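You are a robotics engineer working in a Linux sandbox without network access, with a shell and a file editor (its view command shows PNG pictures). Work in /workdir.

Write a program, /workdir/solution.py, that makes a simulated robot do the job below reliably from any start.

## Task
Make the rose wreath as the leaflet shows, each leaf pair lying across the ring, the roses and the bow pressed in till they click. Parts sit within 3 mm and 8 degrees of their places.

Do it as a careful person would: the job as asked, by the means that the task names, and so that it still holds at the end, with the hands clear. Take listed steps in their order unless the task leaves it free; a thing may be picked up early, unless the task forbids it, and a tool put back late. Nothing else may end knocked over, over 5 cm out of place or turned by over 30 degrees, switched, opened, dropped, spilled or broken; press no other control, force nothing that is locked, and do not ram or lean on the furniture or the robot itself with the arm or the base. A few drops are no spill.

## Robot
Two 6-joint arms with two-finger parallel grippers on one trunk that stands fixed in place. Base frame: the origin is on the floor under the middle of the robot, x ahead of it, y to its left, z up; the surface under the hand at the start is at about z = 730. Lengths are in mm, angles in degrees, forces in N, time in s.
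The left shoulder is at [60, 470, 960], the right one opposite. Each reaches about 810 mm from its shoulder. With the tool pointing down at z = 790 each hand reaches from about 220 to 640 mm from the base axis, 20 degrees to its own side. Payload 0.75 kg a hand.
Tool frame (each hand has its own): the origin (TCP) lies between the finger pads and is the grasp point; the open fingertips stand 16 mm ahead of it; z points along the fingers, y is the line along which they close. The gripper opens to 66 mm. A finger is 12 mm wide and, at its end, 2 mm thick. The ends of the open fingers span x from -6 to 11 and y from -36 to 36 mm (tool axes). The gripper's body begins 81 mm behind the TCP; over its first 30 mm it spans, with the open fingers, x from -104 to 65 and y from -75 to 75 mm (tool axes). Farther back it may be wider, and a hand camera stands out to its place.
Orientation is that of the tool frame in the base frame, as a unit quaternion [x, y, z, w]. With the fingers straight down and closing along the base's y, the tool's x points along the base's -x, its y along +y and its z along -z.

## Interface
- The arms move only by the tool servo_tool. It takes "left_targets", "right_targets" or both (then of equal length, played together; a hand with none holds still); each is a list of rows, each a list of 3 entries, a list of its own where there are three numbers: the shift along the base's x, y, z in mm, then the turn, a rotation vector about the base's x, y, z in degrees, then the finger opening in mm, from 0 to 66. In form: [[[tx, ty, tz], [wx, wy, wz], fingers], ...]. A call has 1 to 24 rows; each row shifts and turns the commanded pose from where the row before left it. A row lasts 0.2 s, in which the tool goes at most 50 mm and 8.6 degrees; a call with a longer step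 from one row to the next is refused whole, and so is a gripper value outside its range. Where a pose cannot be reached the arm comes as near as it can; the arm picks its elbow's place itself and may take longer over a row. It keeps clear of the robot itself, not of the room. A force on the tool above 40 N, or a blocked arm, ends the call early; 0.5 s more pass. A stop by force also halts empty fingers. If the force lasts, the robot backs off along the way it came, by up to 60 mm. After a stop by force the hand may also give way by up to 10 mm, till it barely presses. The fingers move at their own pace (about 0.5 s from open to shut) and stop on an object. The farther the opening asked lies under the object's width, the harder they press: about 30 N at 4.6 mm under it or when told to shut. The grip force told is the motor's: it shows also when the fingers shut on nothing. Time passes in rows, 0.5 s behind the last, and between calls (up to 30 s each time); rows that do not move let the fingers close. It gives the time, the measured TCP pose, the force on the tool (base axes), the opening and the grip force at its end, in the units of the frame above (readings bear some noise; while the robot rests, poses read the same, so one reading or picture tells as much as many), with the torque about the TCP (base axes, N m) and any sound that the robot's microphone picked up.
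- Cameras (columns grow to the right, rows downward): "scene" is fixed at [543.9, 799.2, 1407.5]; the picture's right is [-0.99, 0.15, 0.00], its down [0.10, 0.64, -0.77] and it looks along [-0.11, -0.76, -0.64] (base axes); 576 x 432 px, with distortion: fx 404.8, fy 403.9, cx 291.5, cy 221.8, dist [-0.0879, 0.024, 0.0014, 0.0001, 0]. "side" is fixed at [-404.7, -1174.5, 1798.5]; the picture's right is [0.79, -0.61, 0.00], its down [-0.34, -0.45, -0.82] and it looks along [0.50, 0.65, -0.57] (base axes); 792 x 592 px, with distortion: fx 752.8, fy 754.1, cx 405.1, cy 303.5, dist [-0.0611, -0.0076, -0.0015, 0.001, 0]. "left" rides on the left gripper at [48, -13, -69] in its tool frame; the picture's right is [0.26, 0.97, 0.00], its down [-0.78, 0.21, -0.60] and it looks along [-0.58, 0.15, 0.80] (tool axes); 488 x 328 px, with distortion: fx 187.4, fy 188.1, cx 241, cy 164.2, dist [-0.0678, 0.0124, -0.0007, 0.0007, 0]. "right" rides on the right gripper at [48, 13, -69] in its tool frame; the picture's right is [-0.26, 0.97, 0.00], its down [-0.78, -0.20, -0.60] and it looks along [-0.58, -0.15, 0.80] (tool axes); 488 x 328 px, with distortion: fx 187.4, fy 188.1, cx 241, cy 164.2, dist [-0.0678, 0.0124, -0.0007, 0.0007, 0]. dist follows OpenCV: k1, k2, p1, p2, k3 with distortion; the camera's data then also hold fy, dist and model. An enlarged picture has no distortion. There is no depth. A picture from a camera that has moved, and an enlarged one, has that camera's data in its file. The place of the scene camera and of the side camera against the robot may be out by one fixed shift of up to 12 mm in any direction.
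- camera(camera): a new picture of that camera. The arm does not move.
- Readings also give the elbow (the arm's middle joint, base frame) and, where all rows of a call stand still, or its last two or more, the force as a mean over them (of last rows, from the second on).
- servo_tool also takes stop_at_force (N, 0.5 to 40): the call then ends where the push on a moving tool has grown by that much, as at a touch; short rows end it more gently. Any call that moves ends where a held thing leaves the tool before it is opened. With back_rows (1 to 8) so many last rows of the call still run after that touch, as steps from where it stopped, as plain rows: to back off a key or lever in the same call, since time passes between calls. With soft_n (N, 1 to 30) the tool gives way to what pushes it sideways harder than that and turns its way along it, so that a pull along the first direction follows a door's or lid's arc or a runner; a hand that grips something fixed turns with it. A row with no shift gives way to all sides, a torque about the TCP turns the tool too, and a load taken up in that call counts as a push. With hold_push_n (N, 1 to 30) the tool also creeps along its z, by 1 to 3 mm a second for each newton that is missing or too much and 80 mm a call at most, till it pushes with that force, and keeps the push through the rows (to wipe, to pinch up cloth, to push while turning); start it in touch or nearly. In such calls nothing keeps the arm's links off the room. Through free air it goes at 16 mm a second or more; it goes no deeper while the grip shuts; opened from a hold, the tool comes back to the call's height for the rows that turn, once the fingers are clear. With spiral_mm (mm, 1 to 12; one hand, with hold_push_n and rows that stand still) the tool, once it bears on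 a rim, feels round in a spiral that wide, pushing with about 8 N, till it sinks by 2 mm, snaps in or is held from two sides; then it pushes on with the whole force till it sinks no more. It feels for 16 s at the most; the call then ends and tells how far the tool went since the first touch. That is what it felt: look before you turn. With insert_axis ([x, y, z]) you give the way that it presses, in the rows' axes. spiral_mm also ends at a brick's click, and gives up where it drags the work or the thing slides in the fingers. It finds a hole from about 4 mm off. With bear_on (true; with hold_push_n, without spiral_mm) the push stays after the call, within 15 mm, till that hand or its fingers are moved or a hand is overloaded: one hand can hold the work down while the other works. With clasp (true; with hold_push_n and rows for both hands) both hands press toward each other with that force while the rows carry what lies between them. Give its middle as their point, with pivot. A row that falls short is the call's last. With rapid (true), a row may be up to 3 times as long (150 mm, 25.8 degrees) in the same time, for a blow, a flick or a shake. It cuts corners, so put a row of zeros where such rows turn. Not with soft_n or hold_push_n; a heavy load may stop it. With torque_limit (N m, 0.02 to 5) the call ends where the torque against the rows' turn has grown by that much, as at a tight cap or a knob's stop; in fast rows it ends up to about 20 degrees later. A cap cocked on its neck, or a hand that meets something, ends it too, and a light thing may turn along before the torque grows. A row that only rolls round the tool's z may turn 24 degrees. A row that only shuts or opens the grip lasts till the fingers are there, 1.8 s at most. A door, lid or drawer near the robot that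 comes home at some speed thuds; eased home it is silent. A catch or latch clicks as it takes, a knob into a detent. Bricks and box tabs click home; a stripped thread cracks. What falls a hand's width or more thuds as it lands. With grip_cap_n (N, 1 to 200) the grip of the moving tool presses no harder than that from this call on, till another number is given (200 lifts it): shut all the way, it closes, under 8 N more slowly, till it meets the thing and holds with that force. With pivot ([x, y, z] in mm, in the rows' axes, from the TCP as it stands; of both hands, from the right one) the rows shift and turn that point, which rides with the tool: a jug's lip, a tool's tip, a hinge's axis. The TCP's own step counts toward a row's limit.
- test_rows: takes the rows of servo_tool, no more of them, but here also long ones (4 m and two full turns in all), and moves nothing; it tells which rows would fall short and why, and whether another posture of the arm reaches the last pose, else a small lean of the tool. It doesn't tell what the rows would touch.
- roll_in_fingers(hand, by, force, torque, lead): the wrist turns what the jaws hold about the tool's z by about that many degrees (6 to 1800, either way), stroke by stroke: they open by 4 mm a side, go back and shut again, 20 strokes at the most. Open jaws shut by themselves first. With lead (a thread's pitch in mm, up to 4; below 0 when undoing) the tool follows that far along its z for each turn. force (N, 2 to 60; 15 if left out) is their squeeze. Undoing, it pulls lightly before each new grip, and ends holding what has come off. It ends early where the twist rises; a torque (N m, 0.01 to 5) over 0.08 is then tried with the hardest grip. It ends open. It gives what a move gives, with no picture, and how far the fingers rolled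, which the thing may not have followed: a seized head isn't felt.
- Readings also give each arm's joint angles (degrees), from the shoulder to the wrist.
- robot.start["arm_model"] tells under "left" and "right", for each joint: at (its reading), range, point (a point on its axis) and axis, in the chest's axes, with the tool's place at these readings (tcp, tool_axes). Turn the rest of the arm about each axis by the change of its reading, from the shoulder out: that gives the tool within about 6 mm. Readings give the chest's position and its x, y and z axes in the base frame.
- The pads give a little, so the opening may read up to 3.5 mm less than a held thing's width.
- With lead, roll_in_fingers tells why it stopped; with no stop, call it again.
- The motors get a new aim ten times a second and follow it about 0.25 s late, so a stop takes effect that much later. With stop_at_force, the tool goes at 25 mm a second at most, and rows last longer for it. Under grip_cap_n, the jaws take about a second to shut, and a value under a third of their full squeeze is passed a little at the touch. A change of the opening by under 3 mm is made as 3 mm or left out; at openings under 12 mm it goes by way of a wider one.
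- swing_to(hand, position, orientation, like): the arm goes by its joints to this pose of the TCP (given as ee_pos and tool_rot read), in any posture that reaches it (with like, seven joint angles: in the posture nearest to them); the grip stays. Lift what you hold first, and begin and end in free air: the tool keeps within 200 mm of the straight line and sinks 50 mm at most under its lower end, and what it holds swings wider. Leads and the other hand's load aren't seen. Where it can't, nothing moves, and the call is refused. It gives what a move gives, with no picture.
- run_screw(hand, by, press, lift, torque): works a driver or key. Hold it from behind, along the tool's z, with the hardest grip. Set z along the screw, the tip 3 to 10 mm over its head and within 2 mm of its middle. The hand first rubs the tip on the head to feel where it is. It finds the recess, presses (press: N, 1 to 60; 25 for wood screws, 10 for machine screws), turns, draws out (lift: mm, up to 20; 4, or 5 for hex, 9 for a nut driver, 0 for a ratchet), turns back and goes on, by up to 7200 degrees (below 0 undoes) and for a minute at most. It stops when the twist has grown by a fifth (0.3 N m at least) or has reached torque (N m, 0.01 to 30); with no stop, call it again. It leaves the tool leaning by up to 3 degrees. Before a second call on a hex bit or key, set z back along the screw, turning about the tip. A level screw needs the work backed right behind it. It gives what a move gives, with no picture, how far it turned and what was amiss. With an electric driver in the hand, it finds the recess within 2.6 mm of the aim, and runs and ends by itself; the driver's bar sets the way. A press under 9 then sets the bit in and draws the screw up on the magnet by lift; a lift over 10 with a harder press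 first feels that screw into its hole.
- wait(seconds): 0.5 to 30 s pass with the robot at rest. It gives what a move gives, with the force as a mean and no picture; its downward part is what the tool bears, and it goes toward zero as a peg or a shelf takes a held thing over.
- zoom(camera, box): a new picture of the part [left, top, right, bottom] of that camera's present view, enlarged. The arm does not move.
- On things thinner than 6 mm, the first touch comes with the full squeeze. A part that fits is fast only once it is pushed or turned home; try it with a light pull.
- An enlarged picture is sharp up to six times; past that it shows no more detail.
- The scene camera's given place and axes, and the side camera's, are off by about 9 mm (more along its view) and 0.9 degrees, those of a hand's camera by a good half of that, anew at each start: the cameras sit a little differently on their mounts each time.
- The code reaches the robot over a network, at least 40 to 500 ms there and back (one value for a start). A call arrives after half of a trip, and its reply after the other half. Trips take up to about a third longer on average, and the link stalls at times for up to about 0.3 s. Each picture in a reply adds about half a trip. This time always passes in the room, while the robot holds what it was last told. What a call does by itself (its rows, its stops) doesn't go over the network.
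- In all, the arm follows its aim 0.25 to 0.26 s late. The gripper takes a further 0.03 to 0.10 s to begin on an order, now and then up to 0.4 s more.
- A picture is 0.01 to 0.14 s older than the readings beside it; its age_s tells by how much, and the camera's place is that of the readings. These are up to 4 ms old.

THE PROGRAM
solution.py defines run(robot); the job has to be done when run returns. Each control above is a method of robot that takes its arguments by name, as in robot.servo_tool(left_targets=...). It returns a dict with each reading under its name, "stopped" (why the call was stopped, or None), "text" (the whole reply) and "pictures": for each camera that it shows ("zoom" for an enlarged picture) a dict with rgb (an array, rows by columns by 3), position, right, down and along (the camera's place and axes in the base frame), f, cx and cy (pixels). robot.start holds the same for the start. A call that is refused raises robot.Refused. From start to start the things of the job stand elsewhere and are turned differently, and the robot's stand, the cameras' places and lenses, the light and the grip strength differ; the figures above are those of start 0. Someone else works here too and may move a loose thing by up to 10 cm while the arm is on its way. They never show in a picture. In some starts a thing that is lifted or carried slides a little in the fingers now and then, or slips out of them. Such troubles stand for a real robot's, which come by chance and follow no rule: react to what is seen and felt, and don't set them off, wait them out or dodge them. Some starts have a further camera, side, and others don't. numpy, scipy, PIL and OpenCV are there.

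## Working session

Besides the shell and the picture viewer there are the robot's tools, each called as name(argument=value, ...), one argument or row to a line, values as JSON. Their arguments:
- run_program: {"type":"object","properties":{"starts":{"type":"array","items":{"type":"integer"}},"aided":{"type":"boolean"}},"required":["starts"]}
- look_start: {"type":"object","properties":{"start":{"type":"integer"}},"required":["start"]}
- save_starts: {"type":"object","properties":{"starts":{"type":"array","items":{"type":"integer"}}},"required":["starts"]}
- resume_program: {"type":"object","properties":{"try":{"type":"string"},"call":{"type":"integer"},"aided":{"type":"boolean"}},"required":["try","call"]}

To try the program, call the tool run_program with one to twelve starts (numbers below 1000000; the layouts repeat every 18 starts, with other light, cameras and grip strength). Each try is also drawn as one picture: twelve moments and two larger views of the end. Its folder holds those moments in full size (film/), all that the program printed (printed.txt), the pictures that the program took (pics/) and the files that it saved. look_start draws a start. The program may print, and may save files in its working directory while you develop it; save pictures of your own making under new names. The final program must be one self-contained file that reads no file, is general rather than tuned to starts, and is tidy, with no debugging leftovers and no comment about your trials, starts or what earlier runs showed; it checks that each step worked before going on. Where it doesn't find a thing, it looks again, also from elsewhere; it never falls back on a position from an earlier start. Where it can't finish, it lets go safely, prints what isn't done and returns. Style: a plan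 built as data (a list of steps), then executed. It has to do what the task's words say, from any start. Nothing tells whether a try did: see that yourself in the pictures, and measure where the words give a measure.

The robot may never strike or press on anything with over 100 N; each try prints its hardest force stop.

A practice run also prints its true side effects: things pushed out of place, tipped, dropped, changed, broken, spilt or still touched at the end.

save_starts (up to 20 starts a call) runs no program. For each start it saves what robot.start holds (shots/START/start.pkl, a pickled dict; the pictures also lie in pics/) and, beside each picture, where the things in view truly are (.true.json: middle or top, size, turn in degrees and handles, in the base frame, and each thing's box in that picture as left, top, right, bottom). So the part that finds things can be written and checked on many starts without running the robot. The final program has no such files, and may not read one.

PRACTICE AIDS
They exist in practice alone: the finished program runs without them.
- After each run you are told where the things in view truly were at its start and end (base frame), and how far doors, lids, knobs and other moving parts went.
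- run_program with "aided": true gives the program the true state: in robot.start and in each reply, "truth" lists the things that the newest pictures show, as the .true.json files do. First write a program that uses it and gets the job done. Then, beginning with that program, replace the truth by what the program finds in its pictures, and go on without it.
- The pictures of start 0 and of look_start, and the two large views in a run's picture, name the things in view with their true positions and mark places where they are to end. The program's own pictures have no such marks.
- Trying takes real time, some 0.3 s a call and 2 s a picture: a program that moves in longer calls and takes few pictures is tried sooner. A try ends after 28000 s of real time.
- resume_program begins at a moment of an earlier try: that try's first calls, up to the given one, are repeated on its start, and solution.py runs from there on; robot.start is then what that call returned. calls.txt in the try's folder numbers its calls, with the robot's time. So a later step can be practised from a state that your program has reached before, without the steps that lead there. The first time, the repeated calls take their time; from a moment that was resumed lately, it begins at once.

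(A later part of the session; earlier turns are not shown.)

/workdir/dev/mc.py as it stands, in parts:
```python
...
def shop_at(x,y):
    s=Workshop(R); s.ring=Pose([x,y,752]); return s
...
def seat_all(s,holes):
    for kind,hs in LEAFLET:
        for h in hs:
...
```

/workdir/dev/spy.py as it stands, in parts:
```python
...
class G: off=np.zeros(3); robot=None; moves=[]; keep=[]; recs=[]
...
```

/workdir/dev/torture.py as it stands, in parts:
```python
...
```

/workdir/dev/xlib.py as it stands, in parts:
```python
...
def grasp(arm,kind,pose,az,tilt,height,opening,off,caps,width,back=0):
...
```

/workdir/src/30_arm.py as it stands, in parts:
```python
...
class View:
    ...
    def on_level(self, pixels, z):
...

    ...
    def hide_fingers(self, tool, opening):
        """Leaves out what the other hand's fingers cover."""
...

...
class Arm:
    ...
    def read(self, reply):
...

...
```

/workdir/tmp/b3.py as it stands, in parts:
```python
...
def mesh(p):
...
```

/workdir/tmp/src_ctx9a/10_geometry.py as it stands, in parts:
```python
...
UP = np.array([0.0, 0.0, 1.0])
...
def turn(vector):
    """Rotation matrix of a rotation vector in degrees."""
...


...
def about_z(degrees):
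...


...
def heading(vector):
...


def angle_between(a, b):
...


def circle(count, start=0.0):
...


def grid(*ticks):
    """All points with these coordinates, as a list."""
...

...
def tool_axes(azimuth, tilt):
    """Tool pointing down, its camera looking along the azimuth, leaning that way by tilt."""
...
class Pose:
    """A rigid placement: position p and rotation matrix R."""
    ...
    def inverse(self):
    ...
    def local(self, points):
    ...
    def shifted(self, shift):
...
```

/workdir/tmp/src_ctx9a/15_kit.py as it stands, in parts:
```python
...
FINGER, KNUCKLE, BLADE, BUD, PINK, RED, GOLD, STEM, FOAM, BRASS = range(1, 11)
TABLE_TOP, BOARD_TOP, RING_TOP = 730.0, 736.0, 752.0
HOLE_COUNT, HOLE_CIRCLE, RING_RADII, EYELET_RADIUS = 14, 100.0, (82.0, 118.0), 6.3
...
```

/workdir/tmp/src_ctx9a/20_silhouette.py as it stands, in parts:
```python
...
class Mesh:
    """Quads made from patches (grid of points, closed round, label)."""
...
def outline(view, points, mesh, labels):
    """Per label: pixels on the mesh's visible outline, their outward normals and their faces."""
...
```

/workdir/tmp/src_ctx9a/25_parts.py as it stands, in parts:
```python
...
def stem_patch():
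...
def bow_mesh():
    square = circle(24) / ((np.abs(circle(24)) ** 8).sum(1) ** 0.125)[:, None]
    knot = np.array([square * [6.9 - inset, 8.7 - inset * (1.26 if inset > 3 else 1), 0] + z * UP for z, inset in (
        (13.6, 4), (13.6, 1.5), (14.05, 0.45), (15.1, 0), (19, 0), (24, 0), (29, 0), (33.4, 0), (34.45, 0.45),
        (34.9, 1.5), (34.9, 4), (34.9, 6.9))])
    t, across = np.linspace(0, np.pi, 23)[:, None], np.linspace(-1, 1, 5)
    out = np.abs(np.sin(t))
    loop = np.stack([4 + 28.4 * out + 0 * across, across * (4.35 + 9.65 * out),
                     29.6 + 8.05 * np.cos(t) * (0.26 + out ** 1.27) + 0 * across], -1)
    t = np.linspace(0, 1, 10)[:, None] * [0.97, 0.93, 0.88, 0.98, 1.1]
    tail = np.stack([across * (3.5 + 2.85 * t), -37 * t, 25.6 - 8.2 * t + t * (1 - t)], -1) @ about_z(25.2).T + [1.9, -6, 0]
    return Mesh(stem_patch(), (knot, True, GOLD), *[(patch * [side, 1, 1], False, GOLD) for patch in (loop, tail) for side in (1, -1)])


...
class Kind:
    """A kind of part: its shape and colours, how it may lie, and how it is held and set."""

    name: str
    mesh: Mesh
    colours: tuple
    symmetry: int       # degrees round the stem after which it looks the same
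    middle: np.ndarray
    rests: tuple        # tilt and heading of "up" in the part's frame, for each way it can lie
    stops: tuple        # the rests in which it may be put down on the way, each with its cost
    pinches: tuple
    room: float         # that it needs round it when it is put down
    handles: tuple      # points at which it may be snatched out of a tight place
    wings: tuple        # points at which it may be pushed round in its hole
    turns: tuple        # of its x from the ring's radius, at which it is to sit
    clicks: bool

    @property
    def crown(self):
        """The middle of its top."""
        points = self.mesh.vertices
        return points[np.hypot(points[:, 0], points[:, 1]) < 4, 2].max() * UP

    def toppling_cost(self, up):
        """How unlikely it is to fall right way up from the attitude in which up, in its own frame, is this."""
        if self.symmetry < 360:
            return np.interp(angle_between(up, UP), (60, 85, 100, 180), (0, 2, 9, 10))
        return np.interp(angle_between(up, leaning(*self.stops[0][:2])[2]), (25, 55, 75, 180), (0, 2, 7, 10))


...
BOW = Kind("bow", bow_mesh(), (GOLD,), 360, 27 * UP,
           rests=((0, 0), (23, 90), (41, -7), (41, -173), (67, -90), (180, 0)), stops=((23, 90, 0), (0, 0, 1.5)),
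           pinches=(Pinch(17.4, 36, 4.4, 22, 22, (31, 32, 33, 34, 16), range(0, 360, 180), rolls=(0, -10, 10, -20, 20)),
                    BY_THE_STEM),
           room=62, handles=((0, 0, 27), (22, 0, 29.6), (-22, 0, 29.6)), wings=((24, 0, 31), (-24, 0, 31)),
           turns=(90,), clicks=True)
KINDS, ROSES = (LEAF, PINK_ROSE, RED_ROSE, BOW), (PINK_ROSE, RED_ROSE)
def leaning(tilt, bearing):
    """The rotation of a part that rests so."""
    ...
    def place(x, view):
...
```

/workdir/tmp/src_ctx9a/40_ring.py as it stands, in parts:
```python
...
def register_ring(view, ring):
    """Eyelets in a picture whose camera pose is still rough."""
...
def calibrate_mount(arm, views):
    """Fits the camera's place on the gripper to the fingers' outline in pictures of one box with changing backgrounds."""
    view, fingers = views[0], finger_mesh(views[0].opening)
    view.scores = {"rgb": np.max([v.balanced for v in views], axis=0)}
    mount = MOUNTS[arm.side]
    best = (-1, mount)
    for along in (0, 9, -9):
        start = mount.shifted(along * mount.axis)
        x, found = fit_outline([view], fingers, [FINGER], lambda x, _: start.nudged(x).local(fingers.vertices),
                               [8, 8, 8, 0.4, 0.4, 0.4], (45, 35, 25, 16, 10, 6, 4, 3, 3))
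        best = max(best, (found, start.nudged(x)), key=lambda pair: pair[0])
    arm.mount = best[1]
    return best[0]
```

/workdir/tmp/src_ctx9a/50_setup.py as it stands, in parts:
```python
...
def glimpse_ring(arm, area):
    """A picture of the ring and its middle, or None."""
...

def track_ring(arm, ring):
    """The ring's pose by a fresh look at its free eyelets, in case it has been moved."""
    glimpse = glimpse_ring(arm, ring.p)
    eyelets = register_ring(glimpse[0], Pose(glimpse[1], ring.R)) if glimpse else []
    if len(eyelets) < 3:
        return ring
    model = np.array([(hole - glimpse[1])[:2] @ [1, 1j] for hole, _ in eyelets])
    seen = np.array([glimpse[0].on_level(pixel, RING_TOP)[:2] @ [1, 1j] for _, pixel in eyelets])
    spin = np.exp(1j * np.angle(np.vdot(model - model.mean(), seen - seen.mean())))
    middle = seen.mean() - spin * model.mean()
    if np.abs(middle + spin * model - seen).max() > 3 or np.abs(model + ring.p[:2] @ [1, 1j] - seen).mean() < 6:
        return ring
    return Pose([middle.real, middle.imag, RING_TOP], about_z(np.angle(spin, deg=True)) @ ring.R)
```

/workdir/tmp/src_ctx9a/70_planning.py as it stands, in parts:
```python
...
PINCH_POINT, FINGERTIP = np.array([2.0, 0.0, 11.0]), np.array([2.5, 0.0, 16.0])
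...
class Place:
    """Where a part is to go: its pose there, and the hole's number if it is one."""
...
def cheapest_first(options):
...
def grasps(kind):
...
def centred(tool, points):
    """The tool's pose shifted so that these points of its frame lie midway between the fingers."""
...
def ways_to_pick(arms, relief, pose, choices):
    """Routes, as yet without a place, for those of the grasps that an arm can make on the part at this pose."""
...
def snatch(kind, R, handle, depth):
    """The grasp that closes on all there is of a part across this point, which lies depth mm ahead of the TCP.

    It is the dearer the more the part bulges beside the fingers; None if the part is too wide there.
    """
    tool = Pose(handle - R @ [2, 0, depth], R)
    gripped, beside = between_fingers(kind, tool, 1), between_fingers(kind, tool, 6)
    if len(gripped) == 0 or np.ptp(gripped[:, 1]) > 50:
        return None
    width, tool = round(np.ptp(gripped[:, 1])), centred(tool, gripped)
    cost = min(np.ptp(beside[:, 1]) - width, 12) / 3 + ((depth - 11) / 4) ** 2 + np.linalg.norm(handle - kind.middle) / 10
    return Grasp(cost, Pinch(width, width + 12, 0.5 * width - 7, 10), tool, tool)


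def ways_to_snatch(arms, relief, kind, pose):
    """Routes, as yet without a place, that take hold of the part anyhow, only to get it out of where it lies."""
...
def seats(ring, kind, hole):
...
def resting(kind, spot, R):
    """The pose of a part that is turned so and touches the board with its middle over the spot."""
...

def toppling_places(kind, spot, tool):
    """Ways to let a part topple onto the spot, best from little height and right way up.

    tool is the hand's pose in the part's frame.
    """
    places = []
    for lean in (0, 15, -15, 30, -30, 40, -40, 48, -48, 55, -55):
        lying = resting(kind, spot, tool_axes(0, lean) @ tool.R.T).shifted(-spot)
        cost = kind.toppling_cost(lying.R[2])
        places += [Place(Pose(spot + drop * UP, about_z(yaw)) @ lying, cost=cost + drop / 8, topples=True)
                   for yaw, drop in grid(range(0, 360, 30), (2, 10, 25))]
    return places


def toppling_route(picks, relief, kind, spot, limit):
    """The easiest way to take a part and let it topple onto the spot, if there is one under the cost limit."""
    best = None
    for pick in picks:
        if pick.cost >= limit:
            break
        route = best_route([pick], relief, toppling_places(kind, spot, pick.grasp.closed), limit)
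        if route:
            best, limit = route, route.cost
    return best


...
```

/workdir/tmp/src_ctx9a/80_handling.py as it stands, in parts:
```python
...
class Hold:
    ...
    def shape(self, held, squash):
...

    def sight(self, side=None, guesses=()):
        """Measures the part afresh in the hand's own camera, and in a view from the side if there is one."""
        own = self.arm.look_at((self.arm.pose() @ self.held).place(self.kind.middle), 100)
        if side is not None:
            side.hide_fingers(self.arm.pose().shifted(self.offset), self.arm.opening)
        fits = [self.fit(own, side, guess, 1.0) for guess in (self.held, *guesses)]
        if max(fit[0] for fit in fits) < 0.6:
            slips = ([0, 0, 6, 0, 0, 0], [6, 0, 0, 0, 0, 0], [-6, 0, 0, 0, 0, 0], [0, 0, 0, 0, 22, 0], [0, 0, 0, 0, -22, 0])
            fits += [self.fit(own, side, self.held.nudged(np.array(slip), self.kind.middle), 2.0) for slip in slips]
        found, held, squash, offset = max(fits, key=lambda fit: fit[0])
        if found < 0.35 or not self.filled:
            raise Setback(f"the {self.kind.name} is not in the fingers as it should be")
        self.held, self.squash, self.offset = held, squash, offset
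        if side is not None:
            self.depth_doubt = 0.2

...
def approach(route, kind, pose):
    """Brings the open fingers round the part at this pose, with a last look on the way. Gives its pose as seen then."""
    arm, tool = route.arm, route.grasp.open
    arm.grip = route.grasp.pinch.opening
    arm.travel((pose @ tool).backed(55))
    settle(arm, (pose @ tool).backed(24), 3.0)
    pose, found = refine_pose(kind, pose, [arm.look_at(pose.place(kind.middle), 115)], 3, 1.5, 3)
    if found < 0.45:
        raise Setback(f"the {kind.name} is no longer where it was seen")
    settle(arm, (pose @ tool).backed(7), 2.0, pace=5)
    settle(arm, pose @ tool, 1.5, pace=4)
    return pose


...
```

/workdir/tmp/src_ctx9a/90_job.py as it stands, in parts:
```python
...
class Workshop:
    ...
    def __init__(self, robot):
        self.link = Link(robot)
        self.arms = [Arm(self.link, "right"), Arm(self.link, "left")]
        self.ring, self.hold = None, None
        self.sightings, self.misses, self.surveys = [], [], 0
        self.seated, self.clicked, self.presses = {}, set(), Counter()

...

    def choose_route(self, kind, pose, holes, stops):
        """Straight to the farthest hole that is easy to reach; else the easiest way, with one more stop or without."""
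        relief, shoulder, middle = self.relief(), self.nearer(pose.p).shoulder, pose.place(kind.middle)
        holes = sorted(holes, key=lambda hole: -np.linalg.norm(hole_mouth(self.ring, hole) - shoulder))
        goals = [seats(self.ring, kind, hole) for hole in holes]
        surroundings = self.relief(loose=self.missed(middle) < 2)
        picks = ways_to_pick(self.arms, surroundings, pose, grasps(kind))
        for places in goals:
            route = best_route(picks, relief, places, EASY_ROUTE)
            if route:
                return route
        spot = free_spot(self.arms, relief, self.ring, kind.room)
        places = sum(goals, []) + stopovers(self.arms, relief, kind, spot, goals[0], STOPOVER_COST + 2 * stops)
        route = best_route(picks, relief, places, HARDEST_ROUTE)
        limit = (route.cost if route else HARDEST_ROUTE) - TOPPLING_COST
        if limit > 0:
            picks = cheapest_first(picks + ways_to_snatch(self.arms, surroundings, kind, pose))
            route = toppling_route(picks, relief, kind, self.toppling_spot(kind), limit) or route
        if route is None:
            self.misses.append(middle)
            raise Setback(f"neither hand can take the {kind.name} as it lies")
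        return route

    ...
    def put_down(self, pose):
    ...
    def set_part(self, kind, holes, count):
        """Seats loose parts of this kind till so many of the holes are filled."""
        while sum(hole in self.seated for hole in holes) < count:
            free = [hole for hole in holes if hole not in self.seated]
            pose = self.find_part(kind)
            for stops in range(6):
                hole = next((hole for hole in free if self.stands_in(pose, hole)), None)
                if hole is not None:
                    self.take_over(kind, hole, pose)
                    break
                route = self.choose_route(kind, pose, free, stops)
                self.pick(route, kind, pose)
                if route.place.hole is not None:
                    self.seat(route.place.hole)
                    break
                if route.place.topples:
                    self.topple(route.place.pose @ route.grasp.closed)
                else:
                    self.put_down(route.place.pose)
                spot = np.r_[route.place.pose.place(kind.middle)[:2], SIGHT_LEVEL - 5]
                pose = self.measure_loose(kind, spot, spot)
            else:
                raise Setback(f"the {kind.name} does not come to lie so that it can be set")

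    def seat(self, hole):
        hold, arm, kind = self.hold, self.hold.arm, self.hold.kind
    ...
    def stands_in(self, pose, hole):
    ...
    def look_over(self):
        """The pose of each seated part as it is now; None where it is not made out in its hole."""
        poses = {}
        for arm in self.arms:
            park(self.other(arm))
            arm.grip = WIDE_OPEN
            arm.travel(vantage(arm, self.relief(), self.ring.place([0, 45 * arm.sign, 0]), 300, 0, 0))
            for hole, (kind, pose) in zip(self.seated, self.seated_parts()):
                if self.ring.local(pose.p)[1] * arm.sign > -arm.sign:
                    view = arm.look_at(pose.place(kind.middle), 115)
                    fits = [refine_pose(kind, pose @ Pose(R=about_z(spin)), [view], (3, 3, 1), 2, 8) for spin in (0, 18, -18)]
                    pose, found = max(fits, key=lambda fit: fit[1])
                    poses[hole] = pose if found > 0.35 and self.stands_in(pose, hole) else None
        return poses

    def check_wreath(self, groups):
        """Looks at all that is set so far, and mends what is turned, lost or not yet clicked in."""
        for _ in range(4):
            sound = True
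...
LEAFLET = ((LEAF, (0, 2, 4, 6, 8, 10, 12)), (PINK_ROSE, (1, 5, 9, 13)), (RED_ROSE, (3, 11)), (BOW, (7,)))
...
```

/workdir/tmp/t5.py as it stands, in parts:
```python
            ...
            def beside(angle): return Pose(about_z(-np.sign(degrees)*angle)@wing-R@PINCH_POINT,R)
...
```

```bash
cd /workdir; python3 - <<'E'
def sub(p,a,b,n=1):
    s=open(p).read(); assert s.count(a)>=1,(p,a); assert n!=1 or s.count(a)==1,(p,a,s.count(a)); open(p,'w').write(s.replace(a,b))
P='src/25_parts.py'
sub(P,"""    loop = np.stack([4 + 28.4 * out + 0 * across, across * (4.35 + 9.65 * out),
                     29.6 + 8.05 * np.cos(t) * (0.26 + out ** 1.27) + 0 * across], -1)
    t = np.linspace(0, 1, 10)[:, None] * [0.97, 0.93, 0.88, 0.98, 1.1]
    tail = np.stack([across * (3.5 + 2.85 * t), -37 * t, 25.6 - 8.2 * t + t * (1 - t)], -1) @ about_z(25.2).T + [1.9, -6, 0]
    return Mesh(stem_patch(), (knot, True, GOLD), *[(patch * [side, 1, 1], False, GOLD) for patch in (loop, tail) for side in (1, -1)])
""","""    loop = np.stack([4 + 28.4 * out + 0 * across, across * (4.75 + 9.1 * out),
                     29.65 + 7.95 * np.cos(t) * (0.24 + out ** 1.23) + 0 * across], -1)
    t = np.linspace(0, 1, 10)[:, None] * [0.96, 1.0, 0.92, 0.99, 1.14]
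    tail = np.stack([across * (3.7 + 2.75 * t), -37 * t, 26 - 8.7 * t], -1) @ about_z(25.1).T + [1.95, -6, 0]
    ribbons = [(patch * [side, 1, 1], False, GOLD) for patch in (loop, tail) for side in (1, -1)]
    return Mesh(stem_patch(), (knot, True, GOLD), *ribbons)
""")
sub(P,"""    clicks: bool

""","""    clicks: bool
    uprights: tuple = (UP,)  # it falls right way up if "up", mirrored to positive x, is within 90 degrees of these

""")
sub(P,"""        if self.symmetry < 360:
            return np.interp(angle_between(up, UP), (60, 85, 100, 180), (0, 2, 9, 10))
        return np.interp(angle_between(up, leaning(*self.stops[0][:2])[2]), (25, 55, 75, 180), (0, 2, 7, 10))
""","""        off = max(angle_between(np.r_[abs(up[0]), up[1:]], upright) for upright in self.uprights)
        return np.interp(off, (60, 85, 100, 180), (0, 2, 9, 10))
""")
sub(P,"(67, -90), (180, 0))","(71, -90), (180, 0))")
sub(P,"           turns=(90,), clicks=True)","           turns=(90,), clicks=True, uprights=((0, -0.25, 1), (0.57, 0.82, 0.12)))")
P='src/70_planning.py'
sub(P,"""    It is the dearer the more the part bulges beside the fingers; None if the part is too wide there.
""","""    It is the dearer the more the part bulges beside the fingers' middle; None if the part is too wide there.
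""")
sub(P,"""    if len(gripped) == 0 or np.ptp(gripped[:, 1]) > 50:
        return None
    width, tool = round(np.ptp(gripped[:, 1])), centred(tool, gripped)
    cost = min(np.ptp(beside[:, 1]) - width, 12) / 3 + ((depth - 11) / 4) ** 2 + np.linalg.norm(handle - kind.middle) / 10
""","""    core = gripped[np.abs(gripped[:, 0] - 2) < 4]
    if len(core) == 0 or np.ptp(gripped[:, 1]) > 50:
        return None
    width, tool = round(np.ptp(gripped[:, 1])), centred(tool, gripped)
    bulge = np.ptp(beside[:, 1]) - np.ptp(core[:, 1])
    cost = min(bulge, 24) / 3 + ((depth - 11) / 4) ** 2 + np.linalg.norm(handle - kind.middle) / 10
""")
sub(P,'''def toppling_places(kind, spot, tool):
    """Ways to let a part topple onto the spot, best from little height and right way up.

    tool is the hand's pose in the part's frame.
    """
    places = []
    for lean in (0, 15, -15, 30, -30, 40, -40, 48, -48, 55, -55):
        lying = resting(kind, spot, tool_axes(0, lean) @ tool.R.T).shifted(-spot)
        cost = kind.toppling_cost(lying.R[2])
        places += [Place(Pose(spot + drop * UP, about_z(yaw)) @ lying, cost=cost + drop / 8, topples=True)
                   for yaw, drop in grid(range(0, 360, 30), (2, 10, 25))]
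    return places
''','''def toppling_places(kind, spot, tool, limit=np.inf):
    """Ways under the cost limit to let a part topple onto the spot, best from little height and right way up.

    tool is the hand's pose in the part's frame.
    """
    places = []
    for lean, roll in grid((0, 15, -15, 30, -30, 40, -40, 48, -48, 55, -55), (0, 18, -18)):
        R = tool_axes(0, lean) @ turn([roll, 0, 0]) @ tool.R.T
        cost = kind.toppling_cost(R[2]) + abs(roll) / 30
        if cost < limit:
            lying = resting(kind, spot, R).shifted(-spot)
            places += [Place(Pose(spot + drop * UP, about_z(yaw)) @ lying, cost=cost + drop / 8, topples=True)
                       for yaw, drop in grid(range(0, 360, 30), (2, 10, 25))]
    return places
''')
sub(P,"toppling_places(kind, spot, pick.grasp.closed), limit)","toppling_places(kind, spot, pick.grasp.closed, limit - pick.cost), limit)")
P='src/80_handling.py'
sub(P,"    if found < 0.45:\n","    if found < 0.3:\n")
sub(P,'''        if side is not None:
            side.hide_fingers(self.arm.pose().shifted(self.offset), self.arm.opening)
        fits =''','''        if side is not None:
            side.hide_fingers(self.arm.pose().shifted(self.offset), self.arm.opening)
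        elif self.filled and not self.shows_in(own):
            return
        fits =''')
sub(P,'''    def sight(self, side=None''','''    def shows_in(self, own):
        """Whether the fingers leave enough of the part for the hand's own camera to judge by."""
        points = self.arm.mount.local(self.shape(self.held, self.squash))
        return sum(len(at) for _, at, _, _ in outline(own, points, self.kind.mesh, self.kind.colours)) > 25

    def sight(self, side=None''')
P='src/40_ring.py'
sub(P,"""    for along in (0, 9, -9):
        start = mount.shifted(along * mount.axis)
""","""    for shift in (0 * UP, *(9 * mount.R.T), *(-9 * mount.R.T)):
        start = mount.shifted(shift)
""")
P='src/50_setup.py'
s=open(P).read(); i=s.index("def track_ring"); j=s.index("\n\n\n",i) if "\n\n\n" in s[i:] else len(s)
s=s[:i]+'''def fit_ring(ring, holes, seen):
    """The ring's pose in which these of its own points come to lie where they are seen, and the worst miss."""
    model, found = (np.array(points)[:, :2] @ [1, 1j] for points in (holes, seen))
    spin = np.exp(1j * np.angle(np.vdot(model - model.mean(), found - found.mean())))
    middle = found.mean() - spin * model.mean()
    return (Pose([middle.real, middle.imag, ring.p[2]], about_z(np.angle(spin, deg=True))),
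            np.abs(middle + spin * model - found).max())


def track_ring(arm, ring):
    """The ring's pose by a fresh look at its free eyelets, in case it has been moved."""
    glimpse = glimpse_ring(arm, ring.p)
    if glimpse is None:
        return ring
    view, rough = glimpse[0], Pose(glimpse[1], ring.R)
    eyelets = register_ring(view, rough)
    if len(eyelets) < 3:
        return ring
    holes, pixels = map(np.array, zip(*eyelets))
    holes, seen = rough.local(holes), view.on_level(pixels, RING_TOP)
    moved, miss = fit_ring(ring, holes, seen)
    return moved if miss < 3 and np.linalg.norm(ring.place(holes) - seen, axis=1).mean() > 4 else ring


'''
open(P,'w').write(s)
P='src/90_job.py'
sub(P,"""        self.sightings, self.misses, self.surveys = [], [], 0
""","""        self.sightings, self.misses, self.surveys, self.tried = [], [], 0, []
""")
sub(P,'''    def choose_route(self''','''    def warily(self, picks):
        """The picks, each made dearer for every one like it that has been tried in vain."""
        for pick in picks:
            pick.cost += 1.5 * sum(tried.arm is pick.arm and np.sum(tried.grasp.open.R * pick.grasp.open.R) > 2.7
                                   for tried in self.tried)
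        return cheapest_first(picks)

    def choose_route(self''')
sub(P,"picks = ways_to_pick(self.arms, surroundings, pose, grasps(kind))","picks = self.warily(ways_to_pick(self.arms, surroundings, pose, grasps(kind)))")
sub(P,"picks + ways_to_snatch(self.arms, surroundings, kind, pose))","picks + self.warily(ways_to_snatch(self.arms, surroundings, kind, pose)))")
sub(P,"""                self.pick(route, kind, pose)
                if route.place.hole""","""                self.tried.append(route)
                self.pick(route, kind, pose)
                if route.place.hole""")
sub(P,"""                    self.put_down(route.place.pose)
""","""                    self.put_down(route.place.pose)
                    self.tried.pop()
""")
sub(P,"""does not come to lie so that it can be set")
""","""does not come to lie so that it can be set")
            self.tried.clear()
""")
sub(P,'''                    poses[hole] = pose if found > 0.35 and self.stands_in(pose, hole) else None
        return poses
''','''                    poses[hole] = pose if found > 0.35 and self.stands_in(pose, hole) else None
        seen = {hole: pose.p for hole, pose in poses.items() if pose is not None}
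        if len(seen) >= 4:
            self.ring, _ = fit_ring(self.ring, HOLE_CIRCLE * circle(HOLE_COUNT)[list(seen)], list(seen.values()))
        return poses
''')
sub(P,'''"""The pose of each seated part as it is now; None where it is not made out in its hole."""''','''"""The pose of each seated part as it is now, None where it is not made out; the ring's pose follows them."""''')
E
cat > tmp/t6.py <<'E'
exec(open('/workdir/dev/mc.py').read())
rng=np.random.default_rng(int(sys.argv[1]))
for xy in ((519,-50),(469,0),(419,50),(519,50)):
  s=shop_at(*xy); seat_all(s,[h for h in range(14) if h!=7])
  for rest in ((71,-90),(180,0)):
   for at in ([-30,200,-16],[0,0,-16],[-150,-125,-16],[-30,440,-22]):
    spot=s.ring.place(at); yaw=rng.uniform(0,360)
    pose=resting(BOW,spot,about_z(yaw)@leaning(*rest)); t=time.time()
    try: r=s.choose_route(BOW,pose,(7,),0)
    except Setback as e: print(xy,rest,at,e); continue
    up=r.place.pose.R[2]; tool=r.place.pose@r.grasp.closed
    print(xy,rest,at[:2],'yaw %.0f | %.1f %s'%(yaw,r.cost,r.arm.side[0]),'w %.0f gc %.1f'%(r.grasp.pinch.width,r.grasp.cost),'closing',r.grasp.closed.R[:,1].round(1),'at',r.grasp.closed.place(PINCH_POINT).round(),'picklean %.0f'%(180-(pose@r.grasp.open).tilt),'-> tilt %.0f bearing %.0f tc %.1f lean %.0f drop %.0f'%(r.place.pose.tilt,heading([abs(up[0]),up[1]]),BOW.toppling_cost(up),180-tool.tilt,r.place.pose.place(BOW.mesh.vertices)[:,2].min()-736),'T'*r.place.topples,'(%.0fs)'%(time.time()-t),flush=True)
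E
time python3 tmp/t6.py 0
```

```text
(519, -50) (71, -90) [-30, 200] yaw 229 | 6.9 l w 35 gc 0.5 closing [ 0.1 -0.3 -0.9] at [ 1. -2. 20.] picklean 0 -> tilt 73 bearing -30 tc 1.9 lean 57 drop 2 T (4s)
(519, -50) (71, -90) [0, 0] yaw 97 | 6.5 r w 43 gc 1.8 closing [0.2 0.5 0.8] at [-3. -8. 20.] picklean 15 -> tilt 65 bearing -26 tc 1.5 lean 48 drop 2 T (3s)
(519, -50) (71, -90) [-150, -125] yaw 15 | 4.9 r w 36 gc 0.0 closing [-0.1 -0.2 -1. ] at [-0. -2. 19.] picklean 15 -> tilt 82 bearing -28 tc 1.7 lean 48 drop 2 T (3s)
(519, -50) (71, -90) [-30, 440] yaw 6 | 6.9 l w 37 gc 1.5 closing [0.1 0.4 0.9] at [-2. -6. 20.] picklean 15 -> tilt 64 bearing -19 tc 1.0 lean 50 drop 2 T (2s)
(519, -50) (180, 0) [-30, 200] yaw 293 | 10.1 l w 6 gc 2.5 closing [-0. -1.  0.] at [0. 0. 4.] picklean 45 -> tilt 80 bearing -0 tc 1.6 lean 55 drop 2 T (4s)
(519, -50) (180, 0) [0, 0] yaw 329 | 8.3 r w 6 gc 2.5 closing [-0.5 -0.9  0. ] at [0. 0. 4.] picklean 45 -> tilt 87 bearing -30 tc 2.0 lean 48 drop 2 T (3s)
(519, -50) (180, 0) [-150, -125] yaw 218 | 8.3 r w 6 gc 2.5 closing [-0.5  0.9  0. ] at [0. 0. 4.] picklean 45 -> tilt 87 bearing -30 tc 2.0 lean 48 drop 2 T (4s)
(519, -50) (180, 0) [-30, 440] yaw 263 | 9.3 l w 6 gc 2.5 closing [-0.5 -0.9  0. ] at [0. 0. 4.] picklean 45 -> tilt 79 bearing -20 tc 1.2 lean 57 drop 2 T (4s)
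(469, 0) (71, -90) [-30, 200] yaw 196 | 5.9 l w 36 gc 0.7 closing [-0.2  0.1  1. ] at [ 2. -4. 19.] picklean 15 -> tilt 79 bearing -24 tc 1.5 lean 55 drop 2 T (3s)
(469, 0) (71, -90) [0, 0] yaw 337 | 4.8 l w 45 gc 0.9 closing [0.3 0.4 0.9] at [-4. -7. 19.] picklean 30 -> tilt 68 bearing -15 tc 0.7 lean 40 drop 2 T (3s)
(469, 0) (71, -90) [-150, -125] yaw 294 | 4.4 l w 35 gc 0.3 closing [0.  0.3 0.9] at [-0. -2. 20.] picklean 30 -> tilt 81 bearing -18 tc 1.4 lean 40 drop 2 T (3s)
(469, 0) (71, -90) [-30, 440] yaw 1 | 6.0 l w 35 gc 0.6 closing [-0.1  0.3  0.9] at [ 1. -2. 20.] picklean 0 -> tilt 75 bearing -32 tc 2.4 lean 55 drop 2 T (2s)
(469, 0) (180, 0) [-30, 200] yaw 309 | 8.4 l w 6 gc 2.5 closing [-0.5 -0.9  0. ] at [0. 0. 4.] picklean 45 -> tilt 87 bearing -30 tc 2.0 lean 48 drop 2 T (4s)
(469, 0) (180, 0) [0, 0] yaw 12 | 8.9 r w 6 gc 2.5 closing [-0. -1.  0.] at [0. 0. 4.] picklean 45 -> tilt 80 bearing -0 tc 1.6 lean 55 drop 2 T (3s)
(469, 0) (180, 0) [-150, -125] yaw 263 | 8.3 r w 6 gc 2.5 closing [0.5 0.9 0. ] at [0. 0. 4.] picklean 45 -> tilt 87 bearing -30 tc 2.0 lean 48 drop 2 T (4s)
(469, 0) (180, 0) [-30, 440] yaw 63 | 8.3 l w 6 gc 2.5 closing [-0.5 -0.9  0. ] at [0. 0. 4.] picklean 45 -> tilt 87 bearing -30 tc 2.0 lean 48 drop 2 T (3s)
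(419, 50) (71, -90) [-30, 200] yaw 311 | 4.8 l w 36 gc 0.0 closing [0.  0.3 1. ] at [-0. -2. 19.] picklean 15 -> tilt 81 bearing -26 tc 1.6 lean 48 drop 2 T (3s)
(419, 50) (71, -90) [0, 0] yaw 195 | 5.3 r w 46 gc 1.0 closing [-0.   0.6  0.8] at [  1. -10.  19.] picklean 30 -> tilt 72 bearing -22 tc 1.2 lean 40 drop 2 T (3s)
(419, 50) (71, -90) [-150, -125] yaw 108 | 6.6 r w 35 gc 0.5 closing [0.1 0.3 0.9] at [-0. -2. 20.] picklean 0 -> tilt 72 bearing -30 tc 1.8 lean 57 drop 2 T (3s)
(419, 50) (71, -90) [-30, 440] yaw 152 | 6.9 l w 37 gc 1.2 closing [-0.2 -0.3 -0.9] at [-1. -3. 19.] picklean 0 -> tilt 71 bearing -32 tc 2.0 lean 55 drop 2 T (2s)
(419, 50) (180, 0) [-30, 200] yaw 10 | 8.9 l w 6 gc 2.5 closing [-0. -1.  0.] at [0. 0. 4.] picklean 45 -> tilt 86 bearing -12 tc 1.8 lean 50 drop 2 T (4s)
(419, 50) (180, 0) [0, 0] yaw 45 | 9.1 r w 6 gc 2.2 closing [-0.5 -0.9  0. ] at [0. 0. 5.] picklean 30 -> tilt 95 bearing -30 tc 3.4 lean 55 drop 2 T (4s)
(419, 50) (180, 0) [-150, -125] yaw 241 | 9.2 l w 6 gc 2.5 closing [-0. -1.  0.] at [0. 0. 4.] picklean 45 -> tilt 86 bearing -12 tc 1.8 lean 50 drop 2 T (4s)
(419, 50) (180, 0) [-30, 440] yaw 233 | 8.3 l w 6 gc 2.5 closing [-0.5 -0.9  0. ] at [0. 0. 4.] picklean 45 -> tilt 87 bearing -30 tc 2.0 lean 48 drop 2 T (3s)
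(519, 50) (71, -90) [-30, 200] yaw 222 | 5.7 l w 35 gc 0.8 closing [-0.1  0.3  0.9] at [ 1. -2. 20.] picklean 0 -> tilt 73 bearing -32 tc 2.2 lean 55 drop 2 T (2s)
(519, 50) (71, -90) [0, 0] yaw 138 | 5.2 l w 35 gc 0.2 closing [ 0.  -0.3 -0.9] at [ 0. -3. 20.] picklean 30 -> tilt 79 bearing -28 tc 1.8 lean 30 drop 2 T (3s)
(519, 50) (71, -90) [-150, -125] yaw 359 | 5.2 r w 35 gc 0.5 closing [0.2 0.3 0.9] at [-1. -2. 20.] picklean 0 -> tilt 72 bearing -32 tc 2.0 lean 55 drop 2 T (2s)
(519, 50) (71, -90) [-30, 440] yaw 353 | 5.3 l w 35 gc 0.3 closing [-0.1  0.3  0.9] at [ 1. -2. 20.] picklean 15 -> tilt 87 bearing -27 tc 1.8 lean 48 drop 2 T (1s)
(519, 50) (180, 0) [-30, 200] yaw 247 | 8.5 l w 6 gc 2.5 closing [-0.5 -0.9  0. ] at [0. 0. 4.] picklean 45 -> tilt 87 bearing -30 tc 2.0 lean 48 drop 2 T (3s)
(519, 50) (180, 0) [0, 0] yaw 234 | 9.6 l w 6 gc 2.5 closing [-0.5 -0.9  0. ] at [0. 0. 4.] picklean 45 -> tilt 87 bearing -30 tc 2.0 lean 48 drop 2 T (3s)
(519, 50) (180, 0) [-150, -125] yaw 248 | 8.6 r w 6 gc 2.5 closing [ 0.5 -0.9  0. ] at [0. 0. 4.] picklean 45 -> tilt 87 bearing -30 tc 2.0 lean 48 drop 2 T (4s)
(519, 50) (180, 0) [-30, 440] yaw 140 | 8.3 l w 6 gc 2.5 closing [-0.5  0.9  0. ] at [0. 0. 4.] picklean 45 -> tilt 87 bearing -30 tc 2.0 lean 48 drop 2 T (3s)
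real	1m38.166s
user	1m37.242s
sys	0m0.911s
```

```bash
cd /workdir; python3 - <<'E'
def sub(p,a,b):
    s=open(p).read(); assert s.count(a)==1,(p,a,s.count(a)); open(p,'w').write(s.replace(a,b))
P='src/25_parts.py'
sub(P,"(60, 85, 100, 180), (0, 2, 9, 10)","(55, 75, 90, 100, 180), (0, 1.5, 6, 9, 10)")
sub(P,"((0, -0.25, 1), (0.57, 0.82, 0.12))","((0, -0.18, 1), (0.52, 0.85, 0.08))")
E
cat > dev/bowtest.py <<'E'
G.drops={BOW:[1]*7}
_bp=build_plan
def fake(s):
    for kind,hs in LEAFLET[:3]:
        for h in hs: s.seated[h]=kind,s.ring.inverse()@seats(s.ring,kind,h)[0].pose
_sp0=spot_parts
def build_plan():
    p=_bp(); return p[:4]+[('fake',fake,())]+[q for q in p if q[0].startswith('set bow')]+p[-1:]
ATTEMPTS=20
E
./b.sh dev/spy.py dev/trace.py dev/torture.py dev/bowtest.py
```

```text
(no output)
```

run_program(
  starts=[13,3,11,14,2],
  aided=true,
)

```text
start 13: the program ran to its end; ended at 2437 s after 1210 calls; force stops 0; side effects: none; picture: runs/038_start13/film.png
truly, at the start (base frame, mm): leaf pair middle [295.0, -274.0, 746.0], turned -89.0 degrees; leaf pair middle [429.0, -198.0, 748.0], turned 119.0 degrees; leaf pair middle [473.0, -225.0, 755.0], turned -90.0 degrees; leaf pair middle [573.0, -220.0, 745.0], turned 67.0 degrees; leaf pair middle [349.0, -340.0, 755.0], turned -90.0 degrees; leaf pair middle [411.0, -340.0, 755.0], turned -90.0 degrees; leaf pair middle [516.0, -388.0, 752.0], turned 29.0 degrees; ribbon bow middle [343.0, 174.0, 753.0], turned -173.0 degrees; pink rose middle [585.0, 420.0, 750.0], turned 133.0 degrees; red rose middle [510.0, 438.0, 750.0], turned 41.0 degrees; pink rose middle [423.0, 415.0, 750.0], turned 178.0 degrees; pink rose middle [345.0, 309.0, 756.0], turned -12.0 degrees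; red rose middle [563.0, 307.0, 756.0], turned -154.0 degrees; pink rose middle [347.0, 415.0, 750.0], turned -86.0 degrees; wreath ring middle [483.0, 0.0, 744.0], turned -90.0 degrees; wreath project board middle [464.0, 0.0, 741.0], turned -90.0 degrees
truly, at the end (base frame, mm): leaf pair middle [295.0, -274.0, 746.0], turned -89.0 degrees; leaf pair middle [430.0, -198.0, 748.0], turned 119.0 degrees; leaf pair middle [473.0, -225.0, 755.0], turned -90.0 degrees; leaf pair middle [573.0, -220.0, 745.0], turned 67.0 degrees; leaf pair middle [349.0, -340.0, 755.0], turned -90.0 degrees; leaf pair middle [411.0, -340.0, 755.0], turned -90.0 degrees; leaf pair middle [516.0, -388.0, 752.0], turned 29.0 degrees; ribbon bow middle [518.0, -34.0, 758.0], turned -80.0 degrees; pink rose middle [585.0, 420.0, 750.0], turned 133.0 degrees; red rose middle [510.0, 438.0, 750.0], turned 41.0 degrees; pink rose middle [423.0, 415.0, 750.0], turned 178.0 degrees; pink rose middle [345.0, 309.0, 756.0], turned -12.0 degrees; red rose middle [568.0, 297.0, 749.0], turned -176.0 degrees; pink rose middle [347.0, 415.0, 750.0], turned -86.0 degrees

start 3: the program ran to its end; ended at 1124 s after 594 calls; force stops 0; side effects: none; picture: runs/038_start3/film.png
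truly, at the start (base frame, mm): leaf pair middle [309.0, -333.0, 743.0], turned 79.0 degrees; leaf pair middle [411.0, -225.0, 755.0], turned -90.0 degrees; leaf pair middle [381.0, -449.0, 746.0], turned 63.0 degrees; leaf pair middle [561.0, -278.0, 752.0], turned 78.0 degrees; leaf pair middle [349.0, -340.0, 755.0], turned -90.0 degrees; leaf pair middle [411.0, -340.0, 755.0], turned -90.0 degrees; leaf pair middle [465.0, -419.0, 746.0], turned 79.0 degrees; ribbon bow middle [350.0, 200.0, 756.0], turned -90.0 degrees; pink rose middle [415.0, 394.0, 756.0], turned -36.0 degrees; red rose middle [585.0, 356.0, 756.0], turned -163.0 degrees; pink rose middle [585.0, 442.0, 750.0], turned -31.0 degrees; pink rose middle [485.0, 433.0, 750.0], turned 177.0 degrees; red rose middle [449.0, 274.0, 759.0], turned -90.0 degrees; pink rose middle [588.0, 272.0, 756.0], turned -147.0 degrees; wreath ring middle [483.0, 0.0, 744.0], turned -90.0 degrees; wreath project board middle [464.0, 0.0, 741.0], turned -90.0 degrees
truly, at the end (base frame, mm): leaf pair middle [309.0, -333.0, 743.0], turned 79.0 degrees; leaf pair middle [411.0, -225.0, 755.0], turned -90.0 degrees; leaf pair middle [381.0, -449.0, 746.0], turned 63.0 degrees; leaf pair middle [561.0, -278.0, 752.0], turned 78.0 degrees; leaf pair middle [349.0, -340.0, 755.0], turned -90.0 degrees; leaf pair middle [411.0, -340.0, 755.0], turned -90.0 degrees; leaf pair middle [465.0, -419.0, 746.0], turned 79.0 degrees; ribbon bow middle [355.0, 0.0, 757.0], turned -89.0 degrees; pink rose middle [415.0, 394.0, 756.0], turned -36.0 degrees; red rose middle [585.0, 356.0, 756.0], turned -163.0 degrees; pink rose middle [585.0, 442.0, 750.0], turned -31.0 degrees; pink rose middle [485.0, 433.0, 750.0],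 turned 177.0 degrees; red rose middle [449.0, 274.0, 759.0], turned -90.0 degrees; pink rose middle [588.0, 271.0, 756.0], turned -147.0 degrees

start 11: the program ran to its end; ended at 1556 s after 1042 calls; force stops 0; side effects: none; picture: runs/038_start11/film.png
truly, at the start (base frame, mm): leaf pair middle [286.0, -242.0, 752.0], turned 161.0 degrees; leaf pair middle [361.0, -175.0, 755.0], turned -90.0 degrees; leaf pair middle [565.0, -202.0, 752.0], turned 17.0 degrees; leaf pair middle [529.0, -275.0, 752.0], turned 32.0 degrees; leaf pair middle [303.0, -322.0, 752.0], turned 67.0 degrees; leaf pair middle [361.0, -290.0, 755.0], turned -90.0 degrees; leaf pair middle [433.0, -326.0, 752.0], turned 174.0 degrees; ribbon bow middle [349.0, 234.0, 753.0], turned -88.0 degrees; pink rose middle [376.0, 496.0, 750.0], turned 165.0 degrees; red rose middle [399.0, 404.0, 759.0], turned -90.0 degrees; pink rose middle [542.0, 426.0, 756.0], turned -156.0 degrees; pink rose middle [314.0, 324.0, 759.0], turned -90.0 degrees; red rose middle [514.0, 500.0, 750.0], turned 28.0 degrees; pink rose middle [484.0, 324.0, 759.0], turned -90.0 degrees; wreath ring middle [433.0, 50.0, 744.0], turned -90.0 degrees; wreath project board middle [414.0, 50.0, 741.0], turned -90.0 degrees
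truly, at the end (base frame, mm): leaf pair middle [286.0, -242.0, 752.0], turned 161.0 degrees; leaf pair middle [361.0, -175.0, 755.0], turned -90.0 degrees; leaf pair middle [565.0, -202.0, 752.0], turned 17.0 degrees; leaf pair middle [529.0, -275.0, 752.0], turned 32.0 degrees; leaf pair middle [303.0, -322.0, 752.0], turned 67.0 degrees; leaf pair middle [361.0, -290.0, 755.0], turned -90.0 degrees; leaf pair middle [433.0, -326.0, 752.0], turned 174.0 degrees; ribbon bow middle [587.0, 19.0, 761.0], turned -92.0 degrees; pink rose middle [376.0, 496.0, 750.0], turned 165.0 degrees; red rose middle [399.0, 404.0, 759.0], turned -90.0 degrees; pink rose middle [543.0, 426.0, 756.0], turned -156.0 degrees; pink rose middle [314.0, 324.0, 759.0], turned -90.0 degrees; red rose middle [514.0, 500.0, 750.0], turned 28.0 degrees; pink rose middle [484.0, 324.0, 759.0], turned -87.0 degrees; wreath project board middle [414.0, 50.0, 741.0], turned -90.0 degrees; wreath ring middle [433.0, 50.0, 744.0], turned -90.0 degrees

start 14: the program ran to its end; ended at 1676 s after 1050 calls; force stops 0; side effects: none; picture: runs/038_start14/film.png
truly, at the start (base frame, mm): leaf pair middle [362.0, -158.0, 744.0], turned -111.0 degrees; leaf pair middle [461.0, -175.0, 755.0], turned -90.0 degrees; leaf pair middle [391.0, -341.0, 752.0], turned -124.0 degrees; leaf pair middle [649.0, -243.0, 752.0], turned 115.0 degrees; leaf pair middle [573.0, -281.0, 752.0], turned 62.0 degrees; leaf pair middle [461.0, -290.0, 755.0], turned -90.0 degrees; leaf pair middle [505.0, -389.0, 746.0], turned -6.0 degrees; ribbon bow middle [538.0, 240.0, 747.0], turned -134.0 degrees; pink rose middle [414.0, 404.0, 759.0], turned -90.0 degrees; red rose middle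 [579.0, 496.0, 750.0], turned -45.0 degrees; pink rose middle [644.0, 385.0, 756.0], turned -64.0 degrees; pink rose middle [414.0, 324.0, 759.0], turned -90.0 degrees; red rose middle [556.0, 369.0, 756.0], turned -89.0 degrees; pink rose middle [481.0, 499.0, 750.0], turned 31.0 degrees; wreath ring middle [533.0, 50.0, 744.0], turned -90.0 degrees; wreath project board middle [514.0, 50.0, 741.0], turned -90.0 degrees
truly, at the end (base frame, mm): leaf pair middle [362.0, -158.0, 744.0], turned -111.0 degrees; leaf pair middle [461.0, -175.0, 755.0], turned -90.0 degrees; leaf pair middle [391.0, -341.0, 752.0], turned -124.0 degrees; leaf pair middle [649.0, -243.0, 752.0], turned 115.0 degrees; leaf pair middle [573.0, -281.0, 752.0], turned 62.0 degrees; leaf pair middle [461.0, -290.0, 755.0], turned -90.0 degrees; leaf pair middle [505.0, -389.0, 746.0], turned -6.0 degrees; ribbon bow middle [445.0, 76.0, 761.0], turned -2.0 degrees; pink rose middle [414.0, 404.0, 759.0], turned -90.0 degrees; red rose middle [581.0, 514.0, 743.0], turned -30.0 degrees; pink rose middle [644.0, 385.0, 756.0], turned -64.0 degrees; pink rose middle [414.0, 324.0, 759.0], turned -90.0 degrees; red rose middle [554.0, 360.0, 754.0], turned -87.0 degrees; pink rose middle [481.0, 499.0, 750.0], turned 31.0 degrees

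start 2: the program ran to its end; ended at 1564 s after 889 calls; force stops 0; side effects: none; picture: runs/038_start2/film.png
truly, at the start (base frame, mm): leaf pair middle [364.0, -293.0, 752.0], turned 84.0 degrees; leaf pair middle [461.0, -275.0, 755.0], turned -90.0 degrees; leaf pair middle [523.0, -275.0, 755.0], turned -90.0 degrees; leaf pair middle [619.0, -284.0, 752.0], turned -114.0 degrees; leaf pair middle [399.0, -390.0, 755.0], turned -90.0 degrees; leaf pair middle [436.0, -490.0, 746.0], turned -116.0 degrees; leaf pair middle [585.0, -415.0, 752.0], turned -58.0 degrees; ribbon bow middle [458.0, 132.0, 747.0], turned 44.0 degrees; pink rose middle [638.0, 391.0, 750.0], turned 140.0 degrees; red rose middle [404.0, 368.0, 750.0], turned 72.0 degrees; pink rose middle [499.0, 367.0, 750.0], turned -38.0 degrees; pink rose middle [422.0, 264.0, 756.0], turned 165.0 degrees; red rose middle [499.0, 224.0, 759.0], turned -90.0 degrees; pink rose middle [627.0, 276.0, 756.0], turned 60.0 degrees; wreath project board middle [514.0, -50.0, 741.0], turned -90.0 degrees; wreath ring middle [533.0, -50.0, 744.0], turned -90.0 degrees
truly, at the end (base frame, mm): leaf pair middle [364.0, -293.0, 752.0], turned 84.0 degrees; leaf pair middle [461.0, -275.0, 755.0], turned -90.0 degrees; leaf pair middle [523.0, -275.0, 755.0], turned -90.0 degrees; leaf pair middle [619.0, -284.0, 752.0], turned -114.0 degrees; leaf pair middle [399.0, -390.0, 755.0], turned -90.0 degrees; leaf pair middle [436.0, -490.0, 746.0], turned -116.0 degrees; leaf pair middle [585.0, -415.0, 752.0], turned -58.0 degrees; ribbon bow middle [466.0, -101.0, 761.0], turned 42.0 degrees; pink rose middle [638.0, 391.0, 750.0], turned 140.0 degrees; red rose middle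 [404.0, 368.0, 750.0], turned 72.0 degrees; pink rose middle [499.0, 367.0, 750.0], turned -38.0 degrees; pink rose middle [422.0, 264.0, 756.0], turned 165.0 degrees; red rose middle [499.0, 224.0, 759.0], turned -90.0 degrees; pink rose middle [627.0, 276.0, 756.0], turned 60.0 degrees
```

```bash
cd /workdir && ls runs | tail -12 && cat b.sh && wc -l src/*.py && cat dev/r.sh
```

```text
037_start13
037_start14
037_start21
037_start26
037_start3
037_start32
037_start9
038_start11
038_start13
038_start14
038_start2
038_start3
#!/bin/bash
cd /workdir; cat src/*.py "$@" > solution.py; python3 -m py_compile solution.py
  108 src/10_geometry.py
   37 src/15_kit.py
  111 src/20_silhouette.py
  147 src/25_parts.py
  285 src/30_arm.py
  119 src/40_ring.py
   85 src/45_bench.py
   93 src/50_setup.py
  162 src/60_finding.py
  317 src/70_planning.py
  231 src/80_handling.py
  398 src/90_job.py
 2093 total
#!/bin/bash
# recovery story of a log
grep -E "recognise|route|setback|TOPPLED|WAYOUT|WRONG|left out|^set |END|Error|not done|made|heard: [^s]|move stopped" $1/log.txt | sed -E 's/tip \[[^]]*\] c //; s/ +/ /g; s/margins ([-0-9]+ [-0-9]+) \[[^]]*\]/m \1/' | cut -c1-${2:-170}
```

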